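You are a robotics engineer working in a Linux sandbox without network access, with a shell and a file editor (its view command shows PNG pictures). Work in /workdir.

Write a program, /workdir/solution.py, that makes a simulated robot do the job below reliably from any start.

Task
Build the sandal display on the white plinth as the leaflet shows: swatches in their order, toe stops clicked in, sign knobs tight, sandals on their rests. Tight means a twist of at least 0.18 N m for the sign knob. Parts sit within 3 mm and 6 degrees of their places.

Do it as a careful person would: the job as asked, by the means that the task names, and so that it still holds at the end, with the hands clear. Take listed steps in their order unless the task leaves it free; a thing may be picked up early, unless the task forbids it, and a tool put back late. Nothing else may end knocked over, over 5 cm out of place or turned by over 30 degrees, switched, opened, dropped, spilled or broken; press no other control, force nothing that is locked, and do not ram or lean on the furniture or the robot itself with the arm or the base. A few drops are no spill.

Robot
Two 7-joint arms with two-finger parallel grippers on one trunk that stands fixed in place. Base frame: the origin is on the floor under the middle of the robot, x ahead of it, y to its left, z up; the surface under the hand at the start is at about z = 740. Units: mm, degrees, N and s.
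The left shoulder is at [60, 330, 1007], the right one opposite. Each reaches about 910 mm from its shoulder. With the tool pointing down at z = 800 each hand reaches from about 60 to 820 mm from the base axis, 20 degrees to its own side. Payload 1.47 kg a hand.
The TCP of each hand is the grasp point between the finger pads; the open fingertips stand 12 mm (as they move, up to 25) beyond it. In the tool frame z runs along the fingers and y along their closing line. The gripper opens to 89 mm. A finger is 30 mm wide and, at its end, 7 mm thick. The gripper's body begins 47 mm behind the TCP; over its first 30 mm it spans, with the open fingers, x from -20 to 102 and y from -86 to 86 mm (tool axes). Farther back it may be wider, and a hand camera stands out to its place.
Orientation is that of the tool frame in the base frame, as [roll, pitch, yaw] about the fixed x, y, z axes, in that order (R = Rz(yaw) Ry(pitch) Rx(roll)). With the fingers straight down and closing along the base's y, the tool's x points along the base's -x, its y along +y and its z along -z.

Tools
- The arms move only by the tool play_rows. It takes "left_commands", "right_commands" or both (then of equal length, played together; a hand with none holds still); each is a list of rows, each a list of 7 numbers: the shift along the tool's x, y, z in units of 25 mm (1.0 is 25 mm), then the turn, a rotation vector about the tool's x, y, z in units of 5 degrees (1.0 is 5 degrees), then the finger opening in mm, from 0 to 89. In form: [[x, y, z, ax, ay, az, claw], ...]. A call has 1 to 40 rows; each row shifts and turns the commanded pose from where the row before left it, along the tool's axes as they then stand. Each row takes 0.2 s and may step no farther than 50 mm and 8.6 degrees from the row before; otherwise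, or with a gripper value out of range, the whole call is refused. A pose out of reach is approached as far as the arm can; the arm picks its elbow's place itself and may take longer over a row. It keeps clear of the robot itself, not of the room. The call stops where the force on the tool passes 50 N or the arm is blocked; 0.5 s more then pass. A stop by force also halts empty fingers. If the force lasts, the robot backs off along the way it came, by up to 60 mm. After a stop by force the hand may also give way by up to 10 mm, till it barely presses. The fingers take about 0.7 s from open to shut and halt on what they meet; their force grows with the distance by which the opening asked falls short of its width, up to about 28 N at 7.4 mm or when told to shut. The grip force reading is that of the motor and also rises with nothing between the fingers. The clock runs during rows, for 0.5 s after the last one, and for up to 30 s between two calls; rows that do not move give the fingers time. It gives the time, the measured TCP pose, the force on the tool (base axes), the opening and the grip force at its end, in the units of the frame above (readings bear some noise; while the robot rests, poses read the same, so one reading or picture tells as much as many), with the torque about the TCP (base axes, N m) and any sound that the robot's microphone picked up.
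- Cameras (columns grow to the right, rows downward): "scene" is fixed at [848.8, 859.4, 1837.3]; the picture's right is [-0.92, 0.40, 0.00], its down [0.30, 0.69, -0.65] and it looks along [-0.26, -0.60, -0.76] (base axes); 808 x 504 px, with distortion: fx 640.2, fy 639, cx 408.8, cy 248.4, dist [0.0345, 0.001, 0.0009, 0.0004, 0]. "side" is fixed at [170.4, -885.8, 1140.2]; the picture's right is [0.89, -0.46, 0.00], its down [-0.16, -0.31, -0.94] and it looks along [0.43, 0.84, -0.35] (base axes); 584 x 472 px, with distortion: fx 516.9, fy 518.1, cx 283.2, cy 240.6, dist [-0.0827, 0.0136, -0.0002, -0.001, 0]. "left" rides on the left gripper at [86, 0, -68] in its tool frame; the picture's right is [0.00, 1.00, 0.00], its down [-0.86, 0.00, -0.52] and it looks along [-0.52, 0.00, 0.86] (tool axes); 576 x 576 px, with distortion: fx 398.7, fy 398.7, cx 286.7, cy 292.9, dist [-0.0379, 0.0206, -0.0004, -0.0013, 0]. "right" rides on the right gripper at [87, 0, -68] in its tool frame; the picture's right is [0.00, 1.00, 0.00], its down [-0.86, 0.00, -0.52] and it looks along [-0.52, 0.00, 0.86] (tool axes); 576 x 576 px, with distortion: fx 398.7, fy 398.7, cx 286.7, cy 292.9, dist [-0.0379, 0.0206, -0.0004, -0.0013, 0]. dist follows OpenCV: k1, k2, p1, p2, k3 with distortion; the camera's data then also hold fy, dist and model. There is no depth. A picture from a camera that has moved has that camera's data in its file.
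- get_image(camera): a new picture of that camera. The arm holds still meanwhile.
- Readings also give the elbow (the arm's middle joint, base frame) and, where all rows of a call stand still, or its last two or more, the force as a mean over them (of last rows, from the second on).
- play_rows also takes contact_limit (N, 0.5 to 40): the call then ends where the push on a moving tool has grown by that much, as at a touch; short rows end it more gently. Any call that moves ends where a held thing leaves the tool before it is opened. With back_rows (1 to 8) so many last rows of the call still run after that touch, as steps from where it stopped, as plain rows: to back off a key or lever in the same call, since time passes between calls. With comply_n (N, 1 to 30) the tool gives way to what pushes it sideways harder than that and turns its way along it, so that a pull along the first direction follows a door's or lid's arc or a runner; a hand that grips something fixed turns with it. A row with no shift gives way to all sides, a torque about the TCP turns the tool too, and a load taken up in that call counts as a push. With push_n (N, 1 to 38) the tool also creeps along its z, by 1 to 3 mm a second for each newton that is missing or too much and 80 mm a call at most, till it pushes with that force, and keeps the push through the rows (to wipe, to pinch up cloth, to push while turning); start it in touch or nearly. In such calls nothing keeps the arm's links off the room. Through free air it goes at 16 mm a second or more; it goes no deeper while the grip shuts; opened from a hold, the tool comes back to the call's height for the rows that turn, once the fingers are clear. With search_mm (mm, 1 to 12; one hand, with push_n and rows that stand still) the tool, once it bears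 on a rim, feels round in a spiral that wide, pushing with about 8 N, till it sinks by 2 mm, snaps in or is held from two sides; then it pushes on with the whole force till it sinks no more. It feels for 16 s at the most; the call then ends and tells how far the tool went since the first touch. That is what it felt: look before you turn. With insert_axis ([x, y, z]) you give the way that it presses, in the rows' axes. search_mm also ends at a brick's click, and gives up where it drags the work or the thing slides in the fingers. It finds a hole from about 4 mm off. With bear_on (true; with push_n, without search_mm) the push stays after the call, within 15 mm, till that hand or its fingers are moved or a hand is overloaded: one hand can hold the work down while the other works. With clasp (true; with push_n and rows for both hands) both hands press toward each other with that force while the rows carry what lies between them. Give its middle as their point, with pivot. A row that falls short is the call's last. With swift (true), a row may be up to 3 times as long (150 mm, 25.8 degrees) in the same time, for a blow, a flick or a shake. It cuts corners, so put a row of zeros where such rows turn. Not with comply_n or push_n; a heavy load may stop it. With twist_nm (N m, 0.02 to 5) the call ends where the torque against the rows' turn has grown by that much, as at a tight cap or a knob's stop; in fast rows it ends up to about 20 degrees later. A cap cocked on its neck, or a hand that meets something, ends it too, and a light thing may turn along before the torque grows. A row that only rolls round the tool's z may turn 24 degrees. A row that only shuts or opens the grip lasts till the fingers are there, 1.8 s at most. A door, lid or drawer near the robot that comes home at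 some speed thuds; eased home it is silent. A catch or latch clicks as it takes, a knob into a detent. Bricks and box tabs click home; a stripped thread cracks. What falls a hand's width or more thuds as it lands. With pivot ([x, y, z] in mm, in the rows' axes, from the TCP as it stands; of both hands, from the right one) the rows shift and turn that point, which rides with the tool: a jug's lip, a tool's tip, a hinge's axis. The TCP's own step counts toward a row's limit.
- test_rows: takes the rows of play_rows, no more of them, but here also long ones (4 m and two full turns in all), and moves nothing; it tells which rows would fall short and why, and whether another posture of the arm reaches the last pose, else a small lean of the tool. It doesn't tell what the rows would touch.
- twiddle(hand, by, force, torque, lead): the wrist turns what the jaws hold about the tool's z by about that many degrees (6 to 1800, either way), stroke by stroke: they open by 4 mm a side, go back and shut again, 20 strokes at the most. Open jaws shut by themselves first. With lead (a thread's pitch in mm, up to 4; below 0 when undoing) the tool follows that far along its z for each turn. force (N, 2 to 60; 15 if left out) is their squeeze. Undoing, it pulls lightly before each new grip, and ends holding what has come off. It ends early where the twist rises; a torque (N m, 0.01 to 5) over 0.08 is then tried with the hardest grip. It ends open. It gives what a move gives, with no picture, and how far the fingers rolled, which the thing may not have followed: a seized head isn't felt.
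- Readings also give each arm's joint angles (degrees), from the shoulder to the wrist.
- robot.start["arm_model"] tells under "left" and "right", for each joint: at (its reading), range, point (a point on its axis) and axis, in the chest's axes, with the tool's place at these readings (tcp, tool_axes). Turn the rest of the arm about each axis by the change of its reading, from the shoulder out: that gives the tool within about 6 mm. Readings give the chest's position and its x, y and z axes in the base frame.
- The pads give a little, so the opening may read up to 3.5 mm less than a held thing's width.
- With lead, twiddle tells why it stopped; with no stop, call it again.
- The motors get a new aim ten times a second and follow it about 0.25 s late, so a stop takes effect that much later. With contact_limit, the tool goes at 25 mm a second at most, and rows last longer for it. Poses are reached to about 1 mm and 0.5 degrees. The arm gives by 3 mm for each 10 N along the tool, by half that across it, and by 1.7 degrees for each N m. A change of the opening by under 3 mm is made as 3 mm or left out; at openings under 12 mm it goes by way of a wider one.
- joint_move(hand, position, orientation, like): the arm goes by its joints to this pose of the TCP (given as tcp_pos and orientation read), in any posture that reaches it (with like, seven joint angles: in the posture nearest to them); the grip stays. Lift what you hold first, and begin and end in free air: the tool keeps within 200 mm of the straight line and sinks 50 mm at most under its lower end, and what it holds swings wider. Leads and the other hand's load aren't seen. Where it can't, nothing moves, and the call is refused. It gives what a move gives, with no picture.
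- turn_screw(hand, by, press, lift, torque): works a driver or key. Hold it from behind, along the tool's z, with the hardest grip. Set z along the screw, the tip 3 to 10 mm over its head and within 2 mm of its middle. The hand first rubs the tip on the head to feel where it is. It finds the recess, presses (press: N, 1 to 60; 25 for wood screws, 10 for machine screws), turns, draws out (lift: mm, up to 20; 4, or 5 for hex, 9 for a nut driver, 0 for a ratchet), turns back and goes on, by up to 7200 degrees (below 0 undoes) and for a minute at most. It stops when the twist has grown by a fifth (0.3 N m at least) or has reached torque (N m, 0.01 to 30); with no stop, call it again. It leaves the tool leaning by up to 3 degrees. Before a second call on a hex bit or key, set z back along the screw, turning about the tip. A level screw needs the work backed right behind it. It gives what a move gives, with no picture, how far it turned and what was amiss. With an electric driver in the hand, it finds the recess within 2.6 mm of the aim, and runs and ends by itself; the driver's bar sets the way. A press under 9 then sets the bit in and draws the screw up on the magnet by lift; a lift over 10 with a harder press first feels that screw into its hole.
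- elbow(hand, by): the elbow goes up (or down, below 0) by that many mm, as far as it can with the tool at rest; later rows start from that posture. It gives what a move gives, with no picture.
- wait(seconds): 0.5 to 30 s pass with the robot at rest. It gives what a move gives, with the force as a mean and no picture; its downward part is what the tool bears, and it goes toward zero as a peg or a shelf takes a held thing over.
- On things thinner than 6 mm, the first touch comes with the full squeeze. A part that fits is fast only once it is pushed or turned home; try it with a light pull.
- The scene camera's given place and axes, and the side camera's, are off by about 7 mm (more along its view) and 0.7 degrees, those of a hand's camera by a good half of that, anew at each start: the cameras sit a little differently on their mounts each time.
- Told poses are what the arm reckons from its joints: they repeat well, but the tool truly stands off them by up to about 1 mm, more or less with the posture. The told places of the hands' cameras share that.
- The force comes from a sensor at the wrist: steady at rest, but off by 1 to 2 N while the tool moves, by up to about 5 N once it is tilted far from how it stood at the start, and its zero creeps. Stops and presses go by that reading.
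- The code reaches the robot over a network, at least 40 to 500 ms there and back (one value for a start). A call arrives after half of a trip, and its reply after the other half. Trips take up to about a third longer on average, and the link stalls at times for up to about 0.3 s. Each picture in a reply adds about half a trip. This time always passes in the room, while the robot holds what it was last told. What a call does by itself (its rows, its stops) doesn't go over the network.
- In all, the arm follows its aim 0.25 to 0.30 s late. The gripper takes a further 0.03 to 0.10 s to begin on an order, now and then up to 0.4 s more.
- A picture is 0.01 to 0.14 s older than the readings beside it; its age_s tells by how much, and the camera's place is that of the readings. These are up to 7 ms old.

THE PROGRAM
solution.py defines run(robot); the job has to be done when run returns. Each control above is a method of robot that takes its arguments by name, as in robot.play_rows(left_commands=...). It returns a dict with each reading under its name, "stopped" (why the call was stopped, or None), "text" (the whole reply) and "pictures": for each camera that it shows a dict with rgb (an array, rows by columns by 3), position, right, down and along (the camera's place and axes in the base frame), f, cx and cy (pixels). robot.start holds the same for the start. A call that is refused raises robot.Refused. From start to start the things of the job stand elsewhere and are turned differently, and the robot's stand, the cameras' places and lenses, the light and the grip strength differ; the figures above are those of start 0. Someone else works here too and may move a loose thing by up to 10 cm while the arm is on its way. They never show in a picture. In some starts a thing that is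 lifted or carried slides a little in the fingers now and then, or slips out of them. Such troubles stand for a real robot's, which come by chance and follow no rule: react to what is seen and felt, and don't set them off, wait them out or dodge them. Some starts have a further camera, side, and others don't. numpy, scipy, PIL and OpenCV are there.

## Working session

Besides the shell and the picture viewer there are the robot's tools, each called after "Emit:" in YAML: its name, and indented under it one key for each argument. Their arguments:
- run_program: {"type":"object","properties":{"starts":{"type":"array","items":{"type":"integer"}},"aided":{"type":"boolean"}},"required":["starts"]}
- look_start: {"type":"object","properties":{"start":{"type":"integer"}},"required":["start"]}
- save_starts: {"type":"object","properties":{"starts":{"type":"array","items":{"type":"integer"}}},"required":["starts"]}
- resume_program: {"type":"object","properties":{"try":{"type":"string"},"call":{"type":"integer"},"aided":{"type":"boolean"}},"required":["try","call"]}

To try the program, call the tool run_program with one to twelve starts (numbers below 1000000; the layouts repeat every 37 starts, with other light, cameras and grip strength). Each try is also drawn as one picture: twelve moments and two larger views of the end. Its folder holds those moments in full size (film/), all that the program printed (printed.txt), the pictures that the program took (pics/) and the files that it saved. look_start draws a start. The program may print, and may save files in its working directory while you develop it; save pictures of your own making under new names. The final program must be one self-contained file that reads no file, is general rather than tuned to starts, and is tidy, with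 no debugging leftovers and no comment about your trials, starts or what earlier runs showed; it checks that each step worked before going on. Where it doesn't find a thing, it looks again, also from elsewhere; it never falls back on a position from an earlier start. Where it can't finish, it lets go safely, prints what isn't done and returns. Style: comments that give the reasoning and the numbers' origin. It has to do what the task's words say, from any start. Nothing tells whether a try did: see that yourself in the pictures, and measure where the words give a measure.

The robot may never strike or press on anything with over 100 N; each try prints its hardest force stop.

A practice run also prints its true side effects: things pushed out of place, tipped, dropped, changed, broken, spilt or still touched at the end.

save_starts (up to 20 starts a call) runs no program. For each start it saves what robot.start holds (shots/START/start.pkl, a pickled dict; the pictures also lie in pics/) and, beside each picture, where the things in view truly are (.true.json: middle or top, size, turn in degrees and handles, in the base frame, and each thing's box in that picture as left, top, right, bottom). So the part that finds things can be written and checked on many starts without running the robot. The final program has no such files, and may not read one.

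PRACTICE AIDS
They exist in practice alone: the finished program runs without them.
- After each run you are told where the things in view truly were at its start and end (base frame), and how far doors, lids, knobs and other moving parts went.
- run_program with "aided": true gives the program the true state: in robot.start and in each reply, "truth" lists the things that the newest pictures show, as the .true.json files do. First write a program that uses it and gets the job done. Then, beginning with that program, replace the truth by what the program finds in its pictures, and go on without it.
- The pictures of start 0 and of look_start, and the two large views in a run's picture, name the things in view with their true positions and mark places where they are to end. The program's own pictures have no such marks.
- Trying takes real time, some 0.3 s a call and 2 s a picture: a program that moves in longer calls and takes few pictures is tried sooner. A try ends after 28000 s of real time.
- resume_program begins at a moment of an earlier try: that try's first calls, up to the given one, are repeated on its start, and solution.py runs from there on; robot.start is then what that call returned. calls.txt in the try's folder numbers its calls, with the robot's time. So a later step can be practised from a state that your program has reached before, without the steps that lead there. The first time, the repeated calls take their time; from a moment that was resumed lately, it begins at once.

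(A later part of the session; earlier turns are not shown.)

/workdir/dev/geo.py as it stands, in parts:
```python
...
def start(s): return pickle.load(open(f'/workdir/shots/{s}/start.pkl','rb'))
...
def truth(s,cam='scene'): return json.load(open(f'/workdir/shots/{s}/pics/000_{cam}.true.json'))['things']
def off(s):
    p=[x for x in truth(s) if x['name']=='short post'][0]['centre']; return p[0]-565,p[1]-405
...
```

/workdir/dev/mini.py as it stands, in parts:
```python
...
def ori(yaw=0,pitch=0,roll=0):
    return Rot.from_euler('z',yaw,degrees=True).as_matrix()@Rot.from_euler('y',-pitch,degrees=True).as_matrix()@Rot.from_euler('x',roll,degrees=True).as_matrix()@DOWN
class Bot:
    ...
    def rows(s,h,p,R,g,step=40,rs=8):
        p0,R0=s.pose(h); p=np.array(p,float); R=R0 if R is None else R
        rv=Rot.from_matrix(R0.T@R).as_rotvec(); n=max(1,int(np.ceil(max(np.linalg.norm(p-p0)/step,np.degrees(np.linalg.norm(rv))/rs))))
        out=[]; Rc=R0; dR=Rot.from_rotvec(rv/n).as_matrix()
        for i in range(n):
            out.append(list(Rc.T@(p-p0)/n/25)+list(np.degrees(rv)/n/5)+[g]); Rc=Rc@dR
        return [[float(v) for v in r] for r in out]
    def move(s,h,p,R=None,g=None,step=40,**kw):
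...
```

View /workdir/v/a.png

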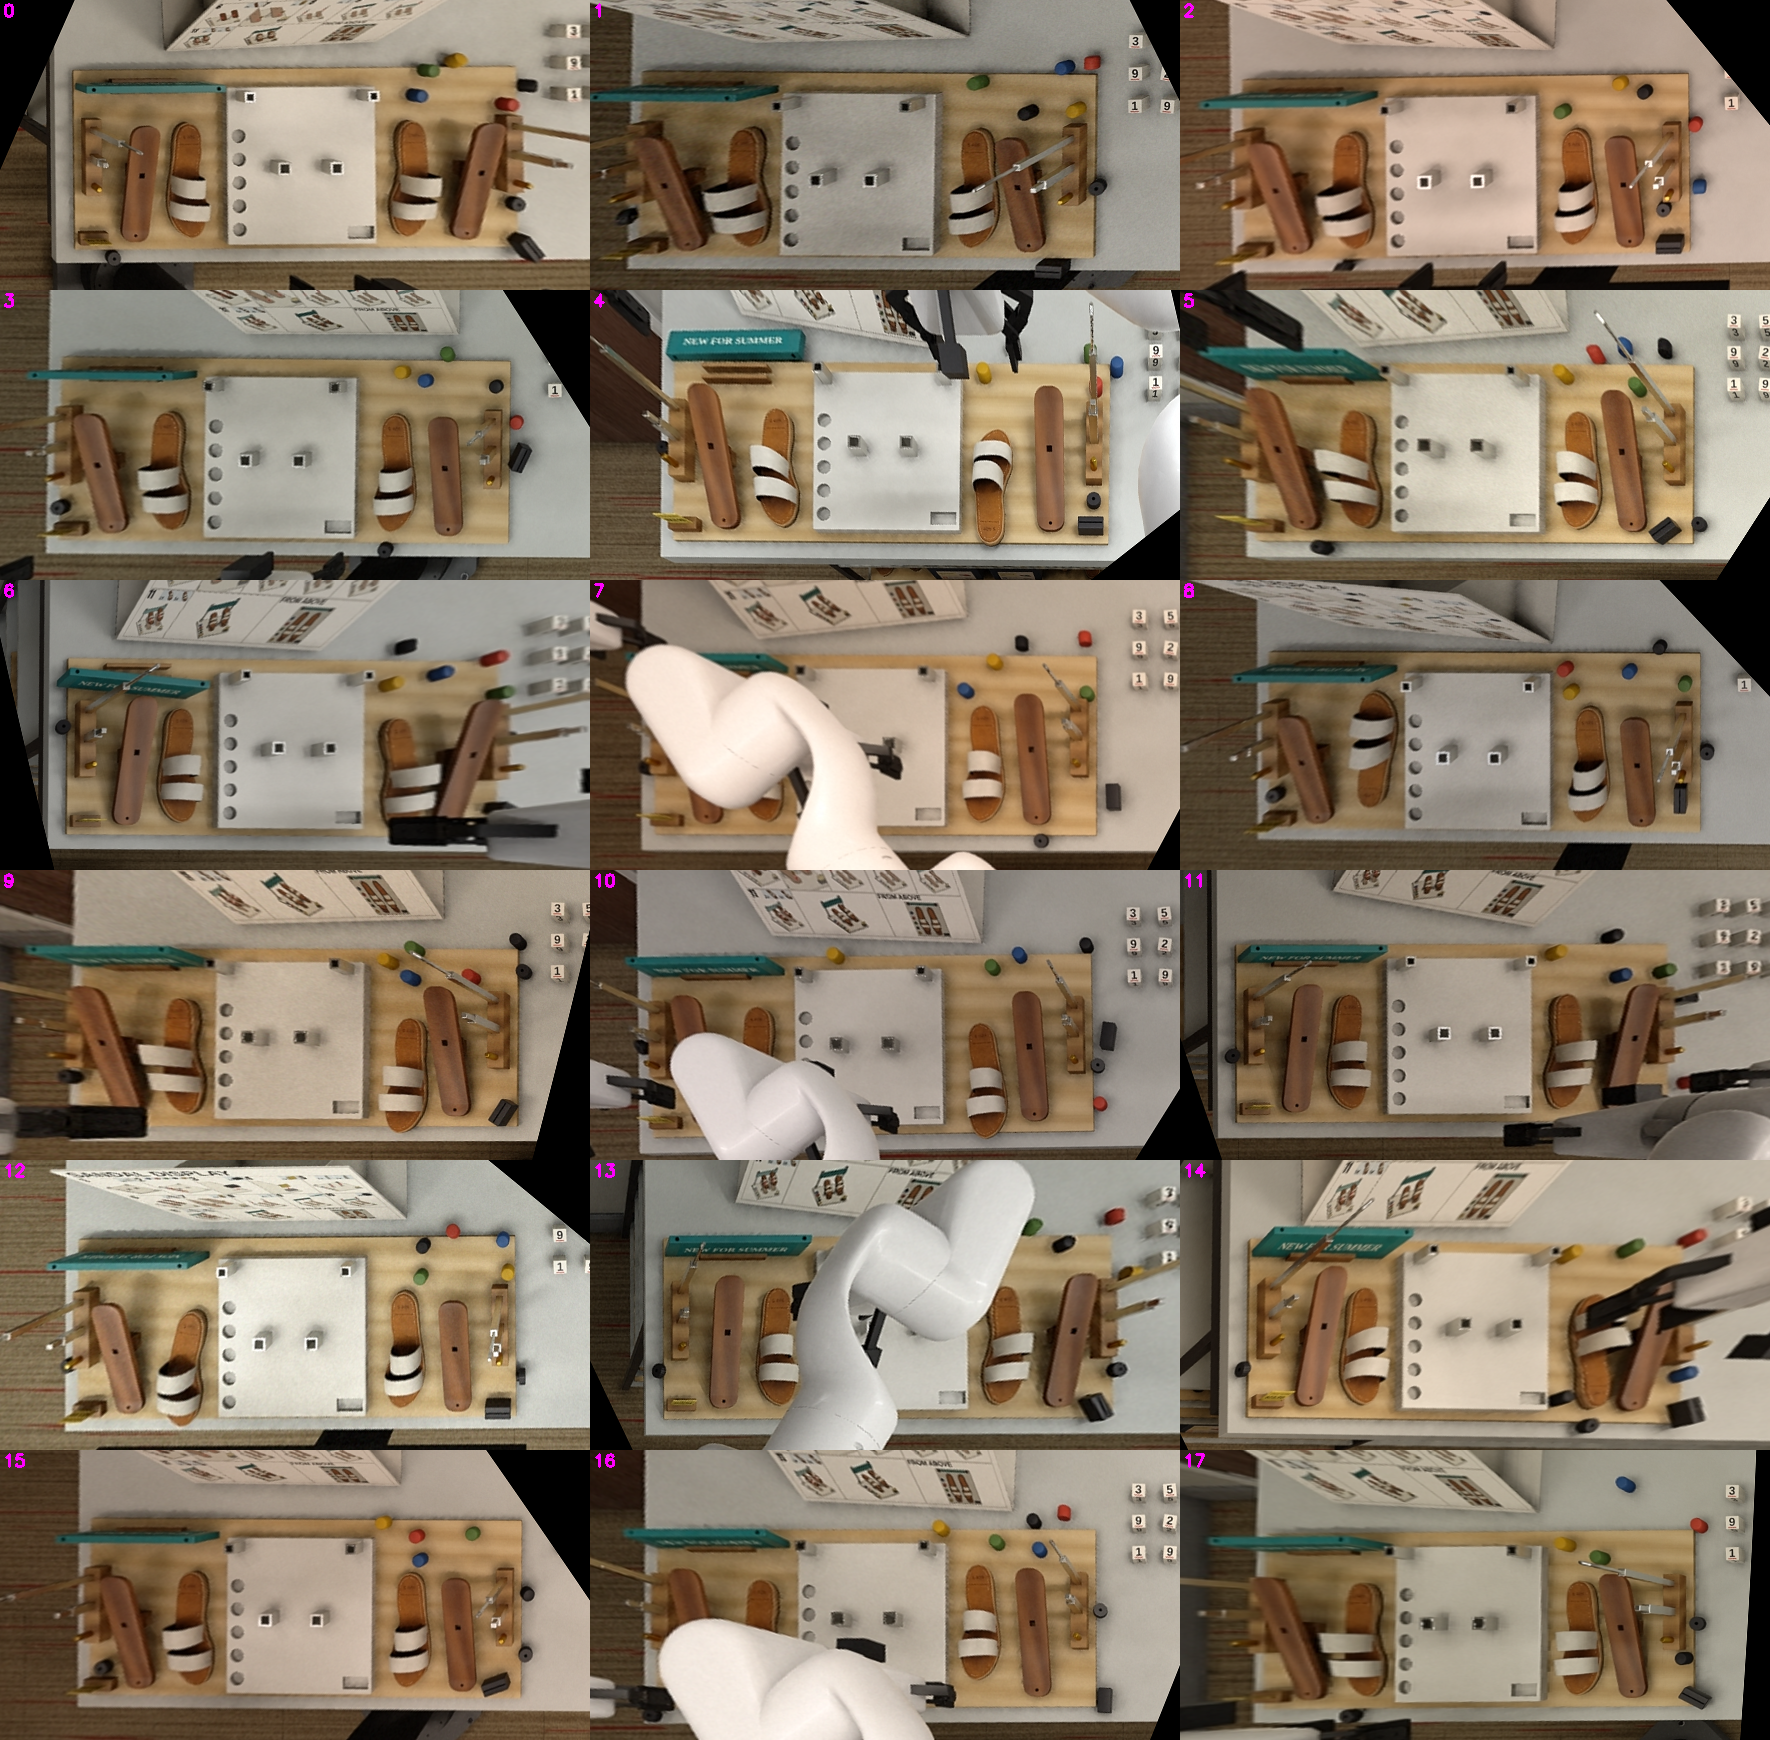

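View /workdir/v/b.png

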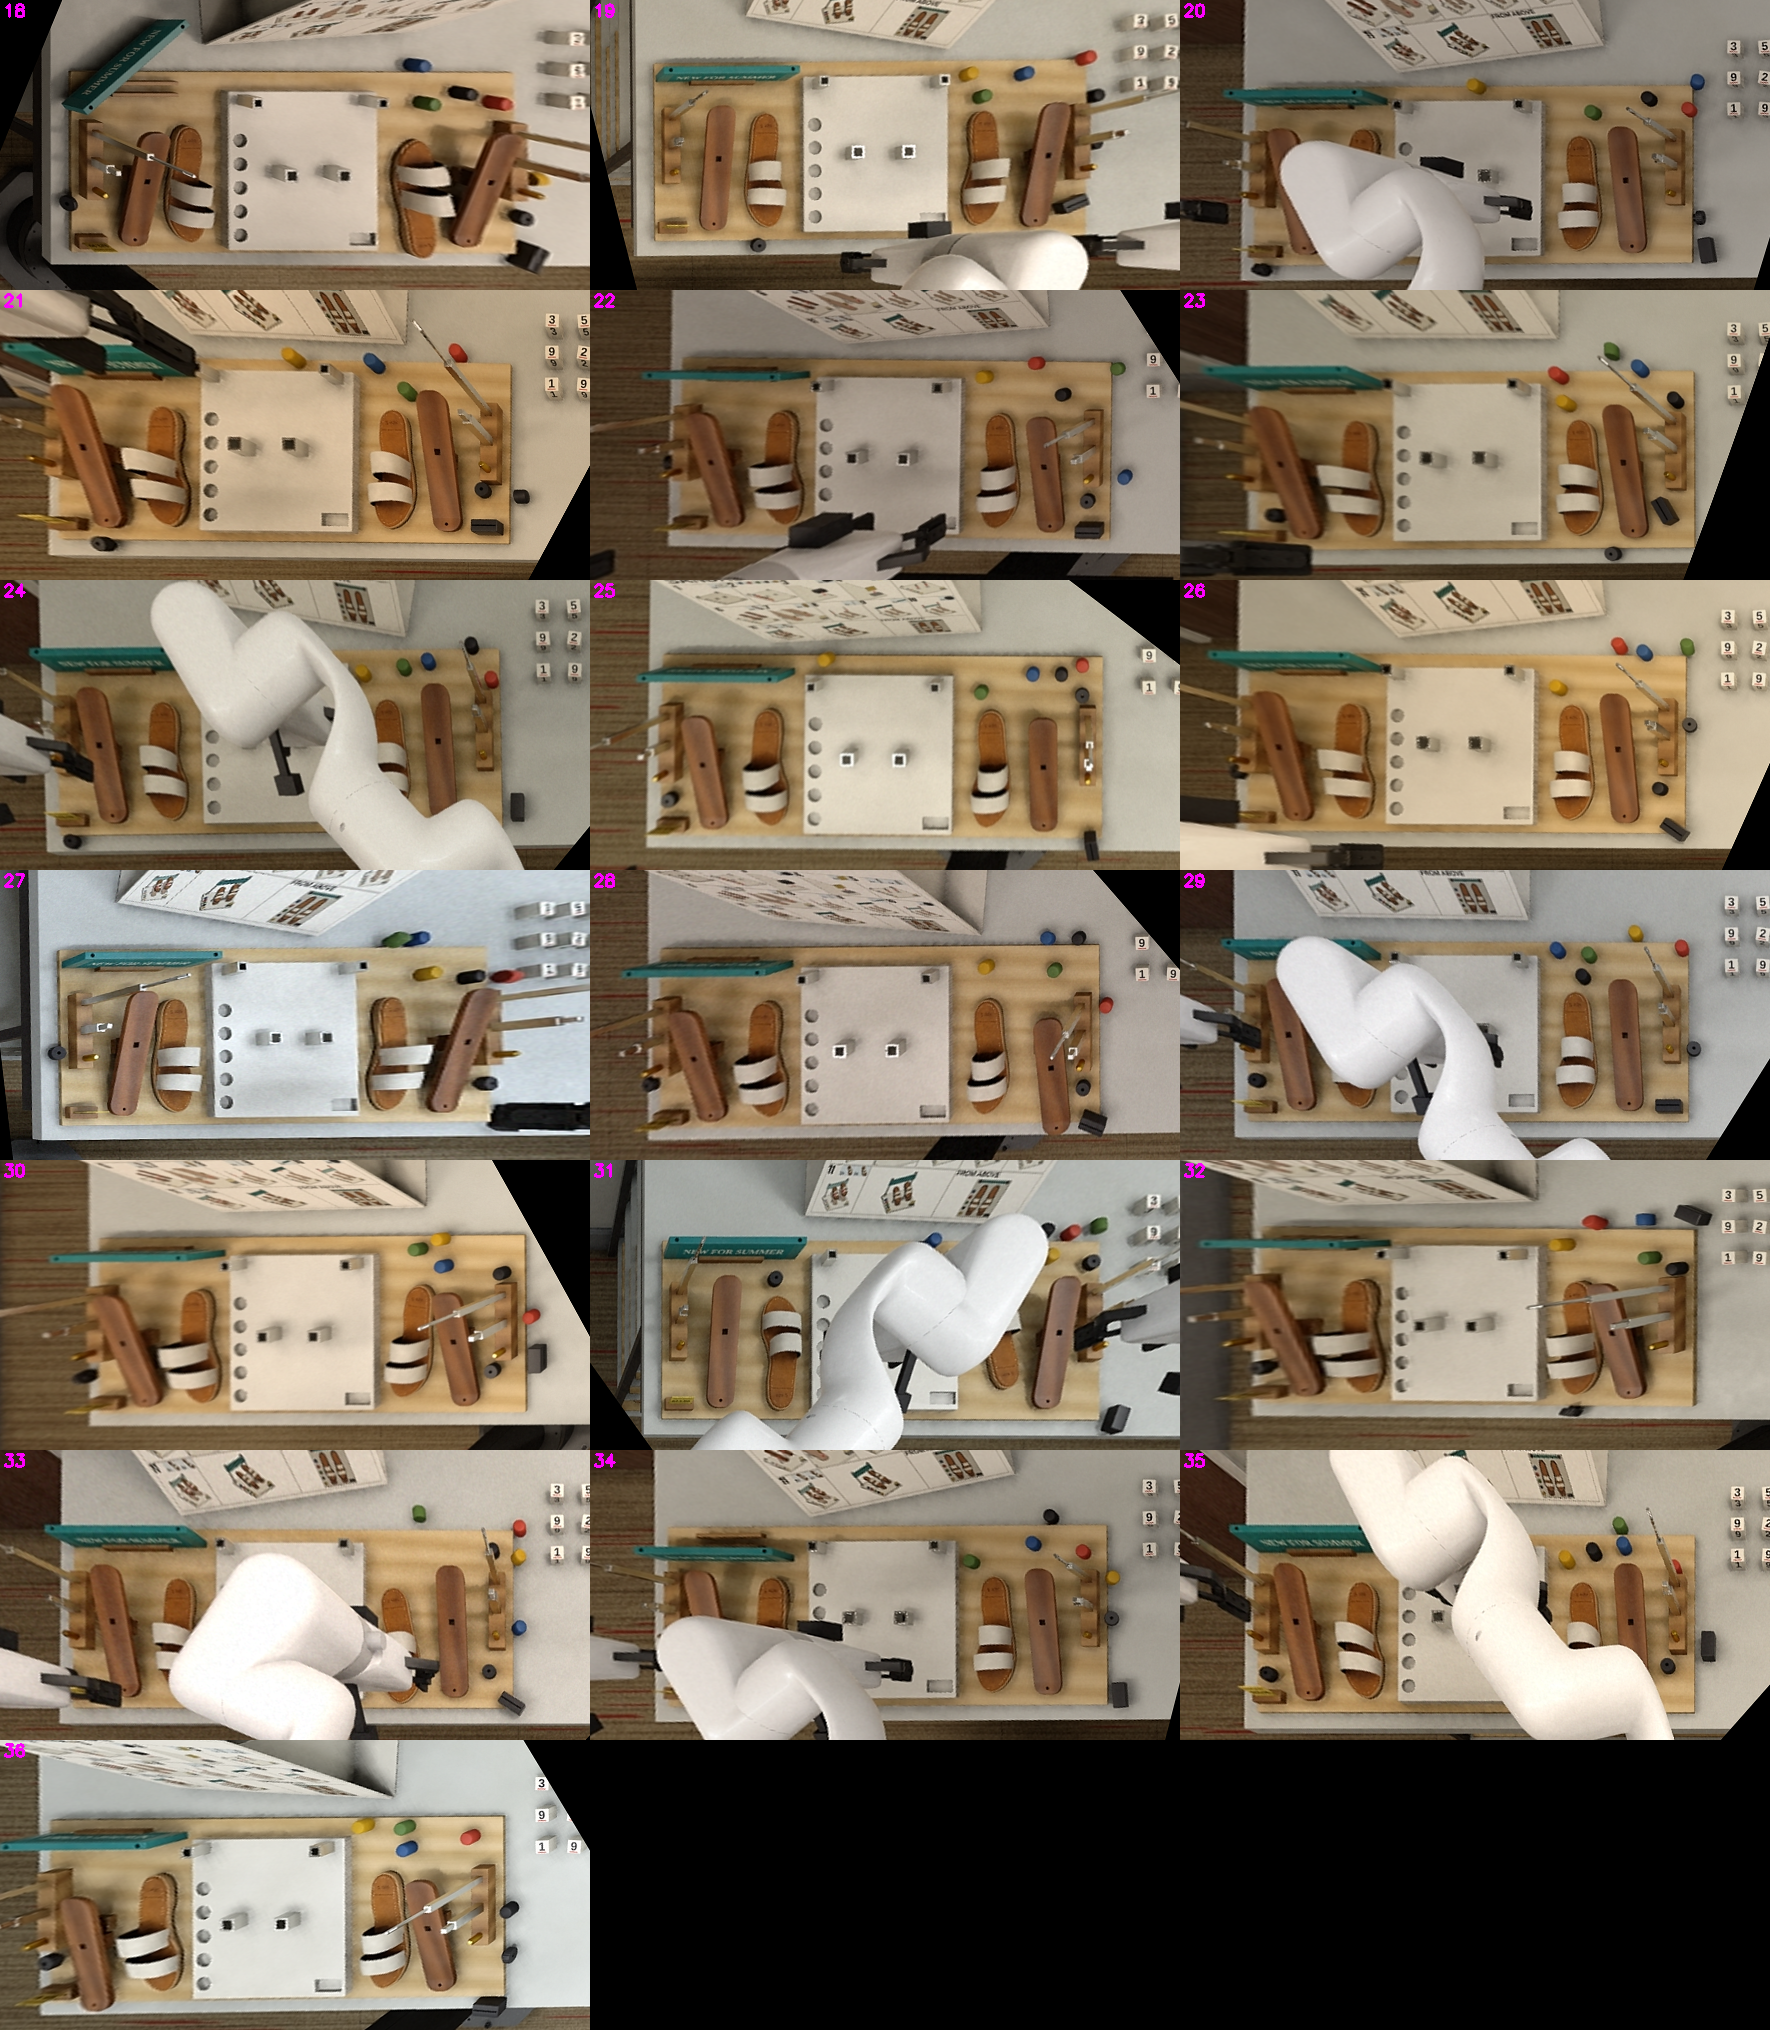

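```bash
cd /workdir/dev; python3 - <<'E'
from geo import *
from collections import Counter
C=Counter()
for s in range(37):
    ox,oy=off(s); d=start(s)
    for x in truth(s):
        if any(k in x['name'] for k in ('rest','post','pole','ticket')) and 'holder' not in x['name']:
            C[(x['name'],x['centre'][0]-ox,x['centre'][1]-oy,x['centre'][2],abs(x['yaw']),x['tilt'])]+=1
    l=d['pictures']['left']
    print(s,(int(ox),int(oy)),np.round(d['left_tcp_pos']).astype(int),np.round(d['right_tcp_pos']).astype(int),d['chest position'][2],l['rgb'].shape[:2],l['f'],d['pictures']['scene']['position'].round(), 'side' in d['pictures']) if s<12 else print(s,(int(ox),int(oy)),end='; ')
print()
for k in sorted(C): print(k,C[k])
print(set((start(s)['pictures']['left']['rgb'].shape,) for s in range(40)), sorted(start(s)['pictures']['left']['f'] for s in range(40))[::13])
print([start(s)['left_orientation'] for s in range(3)], set(x['name'] for s in range(40) for x in truth(s)))
E
cat mini.py > ../solution.py; cat >> ../solution.py <<'E'
def run(robot):
    b=Bot(robot)
    print('truth',str(robot.start.get('truth'))[:300], [k for k in robot.start])
    t0=time.time()
    def z(n=1,row=[0,0,0,0,0,0,89]):
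        b.last=robot.play_rows(left_commands=[row]*n); print('  ',row[:6],b.last['left_tcp_pos'],b.last['left_orientation'],b.last['t'])
    b.move('left',[500,100,900],ori()); z(); z(5); 
    b.last=robot.wait(seconds=2); print(b.last['left_tcp_pos'])
    for i in range(3): b.move('left',[500,100,900],ori())
    for i in range(5): z(1,[0.2/25,0,0,0,0,0,89])
    for i in range(4): z(1,[0,0.5/25,0,0,0,0,89])
    b.move('left',[600,200,950],ori(40,10)); 
    for i in range(3): b.move('left',[600,200,950],ori(40,10))
    print('real',time.time()-t0)
    r=robot.test_rows(left_commands=b.rows('left',[800,0,900],ori(),89,step=100)); print({k:v for k,v in r.items()})
    r=robot.test_rows(left_commands=b.rows('left',[500,200,900],ori(-90),89,step=100,rs=30)); print({k:v for k,v in r.items()})
    r=robot.test_rows(left_commands=b.rows('left',[500,200,900],ori(90),89,step=100,rs=30)); print({k:v for k,v in r.items()})
    t0=time.time(); r=robot.get_image(camera='left'); print('real',time.time()-t0,list(r))
    t0=time.time(); r=robot.wait(seconds=20); print('real wait',time.time()-t0)
E
```

```text
0 (0, 0) [ 434  161 1022] [ 432 -168 1064] 1006.9 (576, 576) 398.7 [ 849.  859. 1837.] True
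1 (0, -50) [ 453   96 1006] [ 464 -258  994] 1007.0 (576, 576) 398.7 [  975. -1103.  1614.] True
2 (-100, 50) [ 422  189 1005] [ 432 -164 1013] 1007.1 (576, 576) 398.7 [ 820. -600. 1519.] True
3 (-50, 0) [ 418  199 1040] [ 415 -204 1017] 1007.1 (576, 576) 398.7 [ 739. -584. 1654.] True
4 (-50, 100) [ 442  300 1052] [ 432 -167 1017] 1007.2 (576, 576) 398.7 [-113. -345. 1554.] True
5 (-100, 50) [ 412  210 1054] [ 380  -94 1071] 1007.1 (576, 576) 398.7 [  59. -710. 1385.] True
6 (50, 0) [ 433  165 1070] [ 503 -276  992] 1007.1 (576, 576) 398.7 [ 426.  779. 1446.] True
7 (-50, 50) [574 274 999] [ 359 -156 1096] 1007.0 (576, 576) 398.7 [ 110. -711. 1935.] True
8 (-50, 100) [ 369  280 1098] [ 442 -139 1045] 1007.1 (576, 576) 398.7 [ 953. -466. 1529.] True
9 (0, 100) [ 409  216 1091] [ 380  -96 1085] 1007.1 (576, 576) 398.7 [ 376. -742. 1425.] True
10 (50, 50) [ 414  207 1085] [ 376 -110 1068] 1007.0 (576, 576) 398.7 [ 167. -650. 1988.] True
11 (50, -50) [ 382   85 1068] [ 467 -287  991] 1007.0 (576, 576) 398.7 [ 347.  867. 1809.] True
12 (-100, 0); 13 (50, 100); 14 (0, 100); 15 (0, -50); 16 (50, 50); 17 (50, -50); 18 (0, 0); 19 (50, -100); 20 (0, -50); 21 (-50, 50); 22 (-100, 100); 23 (50, -100); 24 (0, 0); 25 (0, 100); 26 (50, 50); 27 (-50, 50); 28 (0, -50); 29 (0, -50); 30 (50, 50); 31 (0, -100); 32 (50, 50); 33 (50, -50); 34 (0, 0); 35 (50, -50); 36 (0, -100); 
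('display ticket', 401.0, 402.0, 773.0, 90.0, 3) 1
('display ticket', 403.0, 402.0, 773.0, 90.0, 3) 36
('long post', 565.0, -415.0, 802.0, 90.0, 0) 37
('shoe rest', 482.0, -356.0, 772.0, 176.0, 7) 1
('shoe rest', 483.0, 325.0, 773.0, 174.0, 0) 1
('shoe rest', 514.0, -330.0, 781.0, 180.0, 3) 36
('shoe rest', 514.0, 320.0, 781.0, 180.0, 3) 36
('short post', 565.0, 405.0, 787.0, 90.0, 0) 37
('sign pole', 620.0, -415.0, 853.0, 90.0, 0) 37
('sign pole', 620.0, 405.0, 853.0, 90.0, 0) 37
{((576, 576, 3),)} [398.7, 398.7, 398.7, 398.7]
[[180.0, 0.0, 180.0], [180.0, 0.0, -180.0], [179.9, 0.0, 179.9]] {'ticket holder', 'display ticket', 'chalk two-strap sandal', 'short post', 'shoe rest', 'yellow leather swatch', 'blue leather swatch', 'long post', 'red leather swatch', 'black leather swatch', 'green leather swatch', 'sign pole', 'display sign'}
```

Emit:
run_program:
  starts: [0]
  aided: true

```text
start 0: the program ran to its end; ended at 43 s after 25 calls; force stops 0; side effects: none; picture: runs/004_start0/film.png
truly, at the start (base frame, mm): yellow leather swatch middle [748.0, -318.0, 756.0], turned -67.0 degrees; black leather swatch middle [697.0, -458.0, 756.0], turned -175.0 degrees; green leather swatch middle [729.0, -259.0, 761.0], turned 122.0 degrees; red leather swatch middle [661.0, -412.0, 761.0], turned -15.0 degrees; blue leather swatch middle [680.0, -236.0, 761.0], turned 175.0 degrees; ticket holder middle [380.0, -443.0, 762.0], turned -142.0 degrees; display ticket middle [403.0, 402.0, 773.0], turned -90.0 degrees; short post middle [565.0, 405.0, 787.0], turned 90.0 degrees; shoe rest middle [514.0, 320.0, 781.0], turned -180.0 degrees; sign pole middle [620.0, 405.0, 853.0], turned 90.0 degrees; chalk two-strap sandal middle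 [515.0, 216.0, 774.0], turned -180.0 degrees; long post middle [565.0, -415.0, 802.0], turned 90.0 degrees; shoe rest middle [514.0, -330.0, 781.0], turned -180.0 degrees; sign pole middle [620.0, -415.0, 853.0], turned 90.0 degrees; chalk two-strap sandal middle [515.0, -225.0, 774.0], turned -180.0 degrees; display sign middle [703.0, 300.0, 777.0], turned -90.0 degrees
truly, at the end (base frame, mm): yellow leather swatch middle [748.0, -318.0, 756.0], turned -67.0 degrees; black leather swatch middle [697.0, -458.0, 756.0], turned -175.0 degrees; green leather swatch middle [729.0, -259.0, 761.0], turned 122.0 degrees; red leather swatch middle [661.0, -412.0, 761.0], turned -15.0 degrees; blue leather swatch middle [680.0, -236.0, 761.0], turned 175.0 degrees; ticket holder middle [380.0, -443.0, 762.0], turned -142.0 degrees; display ticket middle [403.0, 402.0, 773.0], turned -90.0 degrees; short post middle [565.0, 405.0, 787.0], turned 90.0 degrees; shoe rest middle [514.0, 320.0, 781.0], turned -180.0 degrees; sign pole middle [620.0, 405.0, 853.0], turned 90.0 degrees; chalk two-strap sandal middle [515.0, 216.0, 774.0], turned -180.0 degrees; long post middle [565.0, -415.0, 802.0], turned 90.0 degrees; shoe rest middle [514.0, -330.0, 781.0], turned -180.0 degrees; sign pole middle [620.0, -415.0, 853.0], turned 90.0 degrees; chalk two-strap sandal middle [515.0, -225.0, 774.0], turned -180.0 degrees; display sign middle [703.0, 300.0, 777.0], turned -90.0 degrees
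ch', 'every row is in reach': '', 'truth': [{'name': 'yellow leather swatch', 'centre': [748.0, -318.0, 756.0], 'size': [26.0, 26.0, 24.0], 'yaw': -67.0, 'tilt': 27, 'foot_top_z': [737.0, 775.0]}, {'name': 'black leather swatch', 'centre': [697.0, -458.0, 756.0], 'size': [26.0, 26.0, 24.0], 'yaw': -175.0, 'tilt': 28, 'foot_top_z': [739.0, 774.0]}, {'name': 'green leather swatch', 'centre': [729.0, -259.0, 761.0], 'size': [26.0, 26.0, 24.0], 'yaw': 122.0, 'tilt': 0, 'foot_top_z': [749.0, 773.0]}, {'name': 'red leather swatch', 'centre': [661.0, -412.0, 761.0], 'size': [26.0, 26.0, 24.0], 'yaw': -15.0, 'tilt': 0, 'foot_top_z': [749.0, 773.0]}, {'name': 'blue leather swatch', 'centre': [680.0, -236.0, 761.0], 'size': [26.0, 26.0, 24.0], 'yaw': 175.0, 'tilt': 0, 'foot_top_z': [749.0, 773.0]}, {'name': 'ticket holder', 'centre': [380.0, -443.0, 762.0], 'size': [50.0, 24.0, 26.0], 'yaw': -142.0, 'tilt': 0, 'foot_top_z': [749.0, 775.0]}, {'name': 'display ticket', 'centre': [403.0, 402.0, 773.0], 'size': [44.0, 2.0, 42.0], 'yaw': -90.0, 'tilt': 3, 'foot_top_z': [752.0, 794.0]}, {'name': 'short post', 'centre': [565.0, 405.0, 787.0], 'size': [16.0, 16.0, 73.0], 'yaw': 90.0, 'tilt': 0, 'foot_top_z': [751.0, 824.0]}, {'name': 'shoe rest', 'centre': [514.0, 320.0, 781.0], 'size': [240.0, 54.0, 47.0], 'yaw': -180.0, 'tilt': 3, 'foot_top_z': [751.0, 810.0]}, {'name': 'sign pole', 'centre': [620.0, 405.0, 853.0], 'size': [12.0, 12.0, 205.0], 'yaw': 90.0, 'tilt': 0, 'foot_top_z': [751.0, 956.0]}, {'name': 'chalk two-strap sandal', 'centre': [515.0, 216.0, 774.0], 'size': [230.0, 78.0, 51.0], 'yaw': -180.0, 'tilt': 0, 'foot_top_z': [749.0, 800.0]}, {'name': 'long post', 'centre': [565.0, -415.0, 802.0], 'size': [16.0, 16.0, 103.0], 'yaw': 90.0, 'tilt': 0, 'foot_top_z': [751.0, 854.0]},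 {'name': 'shoe rest', 'centre': [514.0, -330.0, 781.0], 'size': [240.0, 54.0, 47.0], 'yaw': -180.0, 'tilt': 3, 'foot_top_z': [751.0, 810.0]}, {'name': 'sign pole', 'centre': [620.0, -415.0, 853.0], 'size': [12.0, 12.0, 205.0], 'yaw': 90.0, 'tilt': 0, 'foot_top_z': [751.0, 956.0]}, {'name': 'chalk two-strap sandal', 'centre': [515.0, -225.0, 774.0], 'size': [230.0, 78.0, 51.0], 'yaw': -180.0, 'tilt': 0, 'foot_top_z': [749.0, 800.0]}, {'name': 'display sign', 'centre': [703.0, 300.0, 777.0], 'size': [264.0, 14.0, 56.0], 'yaw': -90.0, 'tilt': 0, 'foot_top_z': [749.0, 805.0]}], 'pictures': {}}
real 0.7190368175506592 ['stopped', 'text', 'taken', 'truth', 'pictures']
real wait 9.062131643295288
```

```bash
cd /workdir/runs/004_start0; cut -c1-620 printed.txt
```

```text
truth [{'name': 'yellow leather swatch', 'centre': [748.0, -318.0, 756.0], 'size': [26.0, 26.0, 24.0], 'yaw': -67.0, 'tilt': 27, 'foot_top_z': [737.0, 775.0]}, {'name': 'black leather swatch', 'centre': [697.0, -458.0, 756.0], 'size': [26.0, 26.0, 24.0], 'yaw': -175.0, 'tilt': 28, 'foot_top_z': [739.0, 77 ['stopped', 'text', 't', 'left_tcp_pos', 'left_orientation', 'left_contact_force', 'left_ft_torque', 'left_gripper_width', 'left_finger_force', 'left_joint angles', 'left_elbow', 'right_tcp_pos', 'right_orientation', 'right_contact_force', 'right_ft_torque', 'right_gripper_width', 'right_finger_force', 'right_jo
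left to [500 100 900] at [500.5  99.2 900.3] [180.0, -0.1, -179.9] F [0.0, 0.1, 0.4] w 88.8 t 1.5 None []
   [0, 0, 0, 0, 0, 0] [500.0, 99.7, 900.1] [180.0, 0.0, 180.0] 2.4
   [0, 0, 0, 0, 0, 0] [500.1, 99.7, 900.1] [180.0, 0.0, 180.0] 4.0
[500.1, 99.7, 900.1]
left to [500 100 900] at [500.1  99.6 900.1] [180.0, 0.0, 180.0] F [0.0, 0.1, -0.2] w 88.8 t 7.5 None []
left to [500 100 900] at [499.7 101.  900.2] [180.0, 0.0, -179.9] F [0.0, 0.1, -0.2] w 88.8 t 8.3 None []
left to [500 100 900] at [500.1  99.6 900.1] [180.0, 0.0, 180.0] F [-0.1, 0.0, -0.2] w 88.8 t 9.2 None []
   [0.008, 0, 0, 0, 0, 0] [500.2, 99.7, 900.1] [180.0, 0.0, 180.0] 10.1
   [0.008, 0, 0, 0, 0, 0] [500.2, 99.7, 900.1] [180.0, 0.0, 180.0] 11.0
   [0.008, 0, 0, 0, 0, 0] [500.2, 99.7, 900.1] [180.0, 0.0, 180.0] 11.8
   [0.008, 0, 0, 0, 0, 0] [500.2, 99.7, 900.1] [180.0, 0.0, 180.0] 12.7
   [0.008, 0, 0, 0, 0, 0] [499.0, 100.1, 900.3] [180.0, 0.0, 180.0] 13.6
   [0, 0.02, 0, 0, 0, 0] [499.1, 100.1, 900.3] [180.0, 0.0, 180.0] 14.6
   [0, 0.02, 0, 0, 0, 0] [499.0, 100.1, 900.3] [180.0, 0.0, 180.0] 15.5
   [0, 0.02, 0, 0, 0, 0] [499.6, 101.2, 900.1] [180.0, 0.0, -179.9] 16.4
   [0, 0.02, 0, 0, 0, 0] [499.5, 101.0, 900.1] [180.0, 0.0, 180.0] 17.2
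left to [600 200 950] at [599.8 200.3 949.7] [-179.8, 10.0, -139.8] F [-0.1, 0.1, -0.5] w 88.8 t 19.1 None []
left to [600 200 950] at [600.1 200.5 950. ] [179.7, 9.8, -140.5] F [0.0, 0.2, -0.4] w 88.8 t 19.9 None []
left to [600 200 950] at [599.4 199.6 949.8] [-179.8, 10.1, -139.9] F [-0.2, 0.0, -0.4] w 88.8 t 20.8 None []
left to [600 200 950] at [601.  200.5 949.7] [-179.8, 10.1, -139.9] F [-0.2, 0.0, -0.3] w 88.8 t 21.6 None []
real 12.30055832862854
{'stopped': None, 'text': 'left hand would fall short: row 4, 5, 6 (row 4: the arm is stretched; short by 8.0 mm and 1.0 degrees; no clear posture reaches the last pose from here)', 'left hand would fall short': 'row 4, 5, 6 (row 4: the arm is stretched; short by 8.0 mm and 1.0 degrees; no clear posture reaches the last pose from here)', 'truth': [{'name': 'yellow leather swatch', 'centre': [748.0, -318.0, 756.0], 'size': [26.0, 26.0, 24.0], 'yaw': -67.0, 'tilt': 27, 'foot_top_z': [737.0, 775.0]}, {'name': 'black leather swatch', 'centre': [697.0, -458.0, 756.0], 'size': [26.0, 26.0, 24.0], 'yaw': -175.0, 'tilt':
{'stopped': None, 'text': 'left hand would fall short: row 4, 5 (row 4: joint 7 at its end (1 is at the shoulder); short by 2.0 mm and 3.0 degrees; another posture of the arm reaches the last pose)', 'left hand would fall short': 'row 4, 5 (row 4: joint 7 at its end (1 is at the shoulder); short by 2.0 mm and 3.0 degrees; another posture of the arm reaches the last pose)', 'truth': [{'name': 'yellow leather swatch', 'centre': [748.0, -318.0, 756.0], 'size': [26.0, 26.0, 24.0], 'yaw': -67.0, 'tilt': 27, 'foot_top_z': [737.0, 775.0]}, {'name': 'black leather swatch', 'centre': [697.0, -458.0, 756.0], 'size': [26.0,
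{'stopped': None, 'text': 'every row is in reach', 'every row is in reach': '', 'truth': [{'name': 'yellow leather swatch', 'centre': [748.0, -318.0, 756.0], 'size': [26.0, 26.0, 24.0], 'yaw': -67.0, 'tilt': 27, 'foot_top_z': [737.0, 775.0]}, {'name': 'black leather swatch', 'centre': [697.0, -458.0, 756.0], 'size': [26.0, 26.0, 24.0], 'yaw': -175.0, 'tilt': 28, 'foot_top_z': [739.0, 774.0]}, {'name': 'green leather swatch', 'centre': [729.0, -259.0, 761.0], 'size': [26.0, 26.0, 24.0], 'yaw': 122.0, 'tilt': 0, 'foot_top_z': [749.0, 773.0]}, {'name': 'red leather swatch', 'centre': [661.0, -412.0, 761.0], 'size': 
real 0.7190368175506592 ['stopped', 'text', 'taken', 'truth', 'pictures']
real wait 9.062131643295288
```

```bash
cd /workdir/dev; cat > mini.py <<'E'
import numpy as np, time
from scipy.spatial.transform import Rotation as Rot
DOWN=np.diag([-1.,1,-1])
def ori(yaw=0,pitch=0,roll=0):
    return Rot.from_euler('z',yaw,degrees=True).as_matrix()@Rot.from_euler('y',-pitch,degrees=True).as_matrix()@Rot.from_euler('x',roll,degrees=True).as_matrix()@DOWN
np.set_printoptions(suppress=True,precision=2)
class Bot:
    def __init__(s,robot):
        s.r=robot; s.last=robot.start; s.g={h:(89 if robot.start[h+'_gripper_width']>85 else 0) for h in ('left','right')}
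        s.cmd={h:s.pose(h) for h in s.g}
    def pose(s,h):
        return np.array(s.last[h+'_tcp_pos'],float),Rot.from_euler('xyz',s.last[h+'_orientation'],degrees=True).as_matrix()
    def rows(s,h,p,R,g,step=40,rs=8):
        p0,R0=s.cmd[h]; p=np.array(p,float); R=R0 if R is None else R
        rv=Rot.from_matrix(R0.T@R).as_rotvec(); n=max(1,int(np.ceil(max(np.linalg.norm(p-p0)/step,np.degrees(np.linalg.norm(rv))/rs))))
        out=[]; Rc=R0; dR=Rot.from_rotvec(rv/n).as_matrix()
        for i in range(n):
            out.append(list(Rc.T@(p-p0)/n/25)+list(np.degrees(rv)/n/5)+[g]); Rc=Rc@dR
        return [[float(v) for v in r] for r in out]
    def rep(s,h,tag):
        l=s.last
        extra=[x for x in l['text'].split('\n') if not x.startswith(('t:','left_','right_','chest','left joints','right joints'))]
        print(h[0],tag,'at',l[h+'_tcp_pos'],l[h+'_orientation'],'F',l[h+'_contact_force'],'T',l[h+'_ft_torque'],'w',l[h+'_gripper_width'],'t',l['t'],l['stopped'] or '',extra or '')
    def move(s,h,p,R=None,g=None,step=40,**kw):
        if g is not None: s.g[h]=g
        R=s.cmd[h][1] if R is None else R
        rows=s.rows(h,p,R,s.g[h],step)
        for i in range(0,len(rows),40):
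            s.last=s.r.play_rows(**{h+'_commands':rows[i:i+40]},**kw)
            if s.last['stopped']: break
        q,Q=s.pose(h)
        s.cmd[h]=(np.array(p,float),R)
        if s.last['stopped'] or np.linalg.norm(q-p)>4 : s.cmd[h]=(q,Q)
        s.rep(h,'to '+str(np.round(p,1)))
        return s.last
    def rel(s,h,d,**kw): return s.move(h,s.cmd[h][0]+np.array(d,float),**kw)
    def grip(s,h,g):
        s.g[h]=g; s.last=s.r.play_rows(**{h+'_commands':[[0,0,0,0,0,0,g]]*2}); s.rep(h,'grip %g'%g)
    def still(s,h,n=2,**kw):
        s.last=s.r.play_rows(**{h+'_commands':[[0,0,0,0,0,0,s.g[h]]]*n},**kw); s.rep(h,'still '+str(kw))
        if kw: s.cmd[h]=s.pose(h)
    def pic(s,h):
        r=s.r.get_image(camera=h); s.truth=r.get('truth'); return r['pictures'][h]
    def look(s,h,P,d,yaw=0,pitch=0,roll=0,up=None):
        R=ori(yaw,pitch,roll); cam=np.array(P,float)-d*R@np.array([-.52,0,.855]); p=cam-R@np.array([86,0,-68.])
        if up:
            c=s.cmd[h][0]; s.move(h,[c[0],c[1],max(up,c[2])]); s.move(h,[p[0],p[1],max(up,p[2])],R)
        s.move(h,p,R); s.still(h,1); return s.pic(h)
    def show(s,*keys):
        t=s.last.get('truth') or []
        for x in t:
            if any(k in x['name'] for k in keys): print('   TRUE',x['name'],x['centre'],x['yaw'],x['tilt'],x['foot_top_z'])
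E
cat mini.py > ../solution.py; cat >> ../solution.py <<'E'
def run(robot):
    b=Bot(robot)
    b.move('right',[432,-430,1100],ori())
    for h,sg in (('left',1),('right',-1)):
        for P,d,yaw,pitch in (([540,0,770],380,0,-15),([480,60*sg,770],250,0,-20),([620,0,770],260,0,0),([550,0,770],300,45*sg,-10),([550,0,770],300,90*sg,-15),([550,0,770],300,135*sg,-15),([500,0,770],300,170*sg,-20),([500,0,770],250,90*sg,0),([450,-80,770],200,10*sg,-15),([450,100,770],200,0,-15),([690,115*sg,790],200,0,0),([550,45*sg,790],170,0,-10)):
            b.look(h,P,d,yaw,pitch)
        b.move(h,[450,300*sg,1050],ori())
        y=405 if sg>0 else -415
        for P,d,yaw,pitch in (([520,y-60*sg,780],330,0,-15),([530,y,790],200,0,15),([620,y,920],170,0,25),([420,y-20*sg,770],190,0,-20),([520,y-130*sg,780],260,60*sg,0),([520,y-150*sg,780],260,90*sg,10)):
            b.look(h,P,d,yaw,pitch,up=1020)
        b.move(h,b.cmd[h][0]*[1,1,0]+[0,0,1030])
        if sg>0:
            b.look(h,[700,300,790],250,0,0,up=1020)
        else:
            b.look(h,[700,-270,760],170,0,15,up=1020); b.look(h,[740,-290,760],170,0,35)
        b.move(h,b.cmd[h][0]*[1,1,0]+[0,0,1050])
        b.move(h,[400,430*sg,1100],ori())
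        for g in (60,30,0,89): b.grip(h,g); b.pic(h)
E
```

```text
(no output)
```

Emit:
run_program:
  starts: [0]

```text
start 0: the program ran to its end; ended at 181 s after 170 calls; force stops 0; side effects: none; picture: runs/005_start0/film.png
truly, at the start (base frame, mm): yellow leather swatch middle [748.0, -318.0, 756.0], turned -67.0 degrees; black leather swatch middle [697.0, -458.0, 756.0], turned -175.0 degrees; green leather swatch middle [729.0, -259.0, 761.0], turned 122.0 degrees; red leather swatch middle [661.0, -412.0, 761.0], turned -15.0 degrees; blue leather swatch middle [680.0, -236.0, 761.0], turned 175.0 degrees; ticket holder middle [380.0, -443.0, 762.0], turned -142.0 degrees; display ticket middle [403.0, 402.0, 773.0], turned -90.0 degrees; short post middle [565.0, 405.0, 787.0], turned 90.0 degrees; shoe rest middle [514.0, 320.0, 781.0], turned -180.0 degrees; sign pole middle [620.0, 405.0, 853.0], turned 90.0 degrees; chalk two-strap sandal middle [515.0, 216.0, 774.0], turned -180.0 degrees; long post middle [565.0, -415.0, 802.0], turned 90.0 degrees; shoe rest middle [514.0, -330.0, 781.0], turned -180.0 degrees; sign pole middle [620.0, -415.0, 853.0], turned 90.0 degrees; chalk two-strap sandal middle [515.0, -225.0, 774.0], turned -180.0 degrees; display sign middle [703.0, 300.0, 777.0], turned -90.0 degrees
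truly, at the end (base frame, mm): yellow leather swatch middle [748.0, -318.0, 756.0], turned -67.0 degrees; black leather swatch middle [697.0, -458.0, 756.0], turned -175.0 degrees; green leather swatch middle [729.0, -259.0, 761.0], turned 122.0 degrees; red leather swatch middle [661.0, -412.0, 761.0], turned -15.0 degrees; blue leather swatch middle [680.0, -236.0, 761.0], turned 175.0 degrees; ticket holder middle [380.0, -443.0, 762.0], turned -142.0 degrees; display ticket middle [403.0, 402.0, 773.0], turned -90.0 degrees; short post middle [565.0, 405.0, 787.0], turned 90.0 degrees; shoe rest middle [514.0, 320.0, 781.0], turned -180.0 degrees; sign pole middle [620.0, 405.0, 853.0], turned 90.0 degrees; chalk two-strap sandal middle [515.0, 216.0, 774.0], turned -180.0 degrees; long post middle [565.0, -415.0, 802.0], turned 90.0 degrees; shoe rest middle [514.0, -330.0, 781.0], turned -180.0 degrees; sign pole middle [620.0, -415.0, 853.0], turned 90.0 degrees; chalk two-strap sandal middle [515.0, -225.0, 774.0], turned -180.0 degrees; display sign middle [703.0, 300.0, 777.0], turned -90.0 degrees
 t 150.6  
r to [ 495.4 -242.4 1020. ] at [494.5, -242.7, 1018.6] [179.7, 0.1, 120.1] F [0.1, -0.1, 0.3] T [0.02, 0.02, 0.01] w 88.8 t 152.9  
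r to [ 495.4 -242.4  934.3] at [495.0, -242.9, 932.8] [179.8, 0.1, 120.1] F [0.2, 0.1, 0.1] T [0.01, 0.01, 0.01] w 88.8 t 154.2  
r still {} at [494.8, -243.0, 932.9] [179.7, 0.1, 120.1] F [0.0, 0.0, 0.0] T [0.02, 0.01, 0.01] w 88.8 t 155.0  
r to [ 495.4 -242.4 1020. ] at [494.3, -243.0, 1018.6] [179.7, 0.1, 120.1] F [0.0, 0.0, 0.2] T [0.01, 0.01, 0.01] w 88.8 t 156.5  
r to [ 520.  -189.8 1020. ] at [520.1, -191.3, 1019.1] [179.8, 10.0, 89.7] F [0.1, -0.4, 0.0] T [0.03, -0.03, 0.01] w 88.8 t 157.9  
r to [ 520.  -189.8  923.4] at [519.0, -190.3, 922.4] [179.7, 9.9, 89.9] F [-0.1, -0.2, 0.0] T [0.02, -0.01, 0.01] w 88.8 t 159.3  
r still {} at [518.9, -190.3, 922.4] [179.7, 9.9, 89.9] F [-0.1, -0.1, 0.1] T [0.02, -0.02, 0.01] w 88.8 t 160.2  
r to [ 520.  -189.8 1030. ] at [519.2, -191.0, 1029.2] [179.6, 9.8, 89.9] F [-0.2, -0.3, 0.3] T [0.05, -0.04, 0.01] w 88.8 t 161.6  
r to [ 520.  -189.8 1030. ] at [519.1, -190.5, 1029.0] [179.7, 9.9, 89.9] F [0.0, 0.0, 0.0] T [0.0, -0.01, 0.01] w 88.8 t 162.5  
r to [ 677.7 -270.  1020. ] at [677.0, -271.0, 1019.3] [179.8, 15.3, 179.9] F [0.1, 0.0, 0.1] T [0.02, 0.03, 0.0] w 88.8 t 165.5  
r to [ 677.7 -270.   834.1] at [677.0, -270.2, 833.4] [179.8, 15.3, 179.8] F [-0.2, 0.1, 0.2] T [0.0, 0.0, -0.01] w 88.8 t 167.2  
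r still {} at [677.0, -270.6, 833.8] [179.8, 15.4, 179.7] F [0.0, 0.0, 0.3] T [0.02, 0.02, 0.01] w 88.8 t 168.1  
r to [ 693.7 -290.   822. ] at [693.2, -289.6, 821.4] [180.0, 35.1, -179.9] F [0.1, 0.1, 0.3] T [0.02, 0.06, -0.02] w 88.8 t 169.5  
r still {} at [693.5, -290.1, 821.3] [-179.9, 35.1, -179.9] F [0.2, 0.1, 0.4] T [0.02, 0.1, -0.03] w 88.8 t 170.4  
r to [ 693.7 -290.  1050. ] at [692.7, -291.1, 1049.7] [-179.9, 35.0, -179.9] F [0.0, 0.2, 0.1] T [0.01, 0.03, -0.05] w 88.8 t 172.4  
r to [ 400 -430 1100] at [397.6, -431.1, 1098.0] [179.8, 0.3, 179.8] F [-0.2, -0.3, 0.0] T [0.06, -0.01, 0.01] w 88.8 t 174.8  
r grip 60 at [397.8, -431.1, 1098.0] [179.8, 0.2, 179.8] F [0.2, 0.0, 0.0] T [0.01, 0.02, 0.01] w 60.1 t 176.3  
r grip 30 at [397.8, -431.1, 1098.0] [179.8, 0.2, 179.8] F [0.1, 0.0, 0.1] T [0.01, 0.01, 0.01] w 30.0 t 177.8  
r grip 0 at [397.8, -431.1, 1098.0] [179.8, 0.2, 179.8] F [0.2, 0.0, 0.1] T [0.01, 0.02, 0.01] w 0.0 t 179.2  
r grip 89 at [397.8, -431.1, 1098.0] [179.8, 0.2, 179.8] F [0.1, -0.1, -0.2] T [0.03, 0.02, 0.01] w 88.8 t 181.0
```

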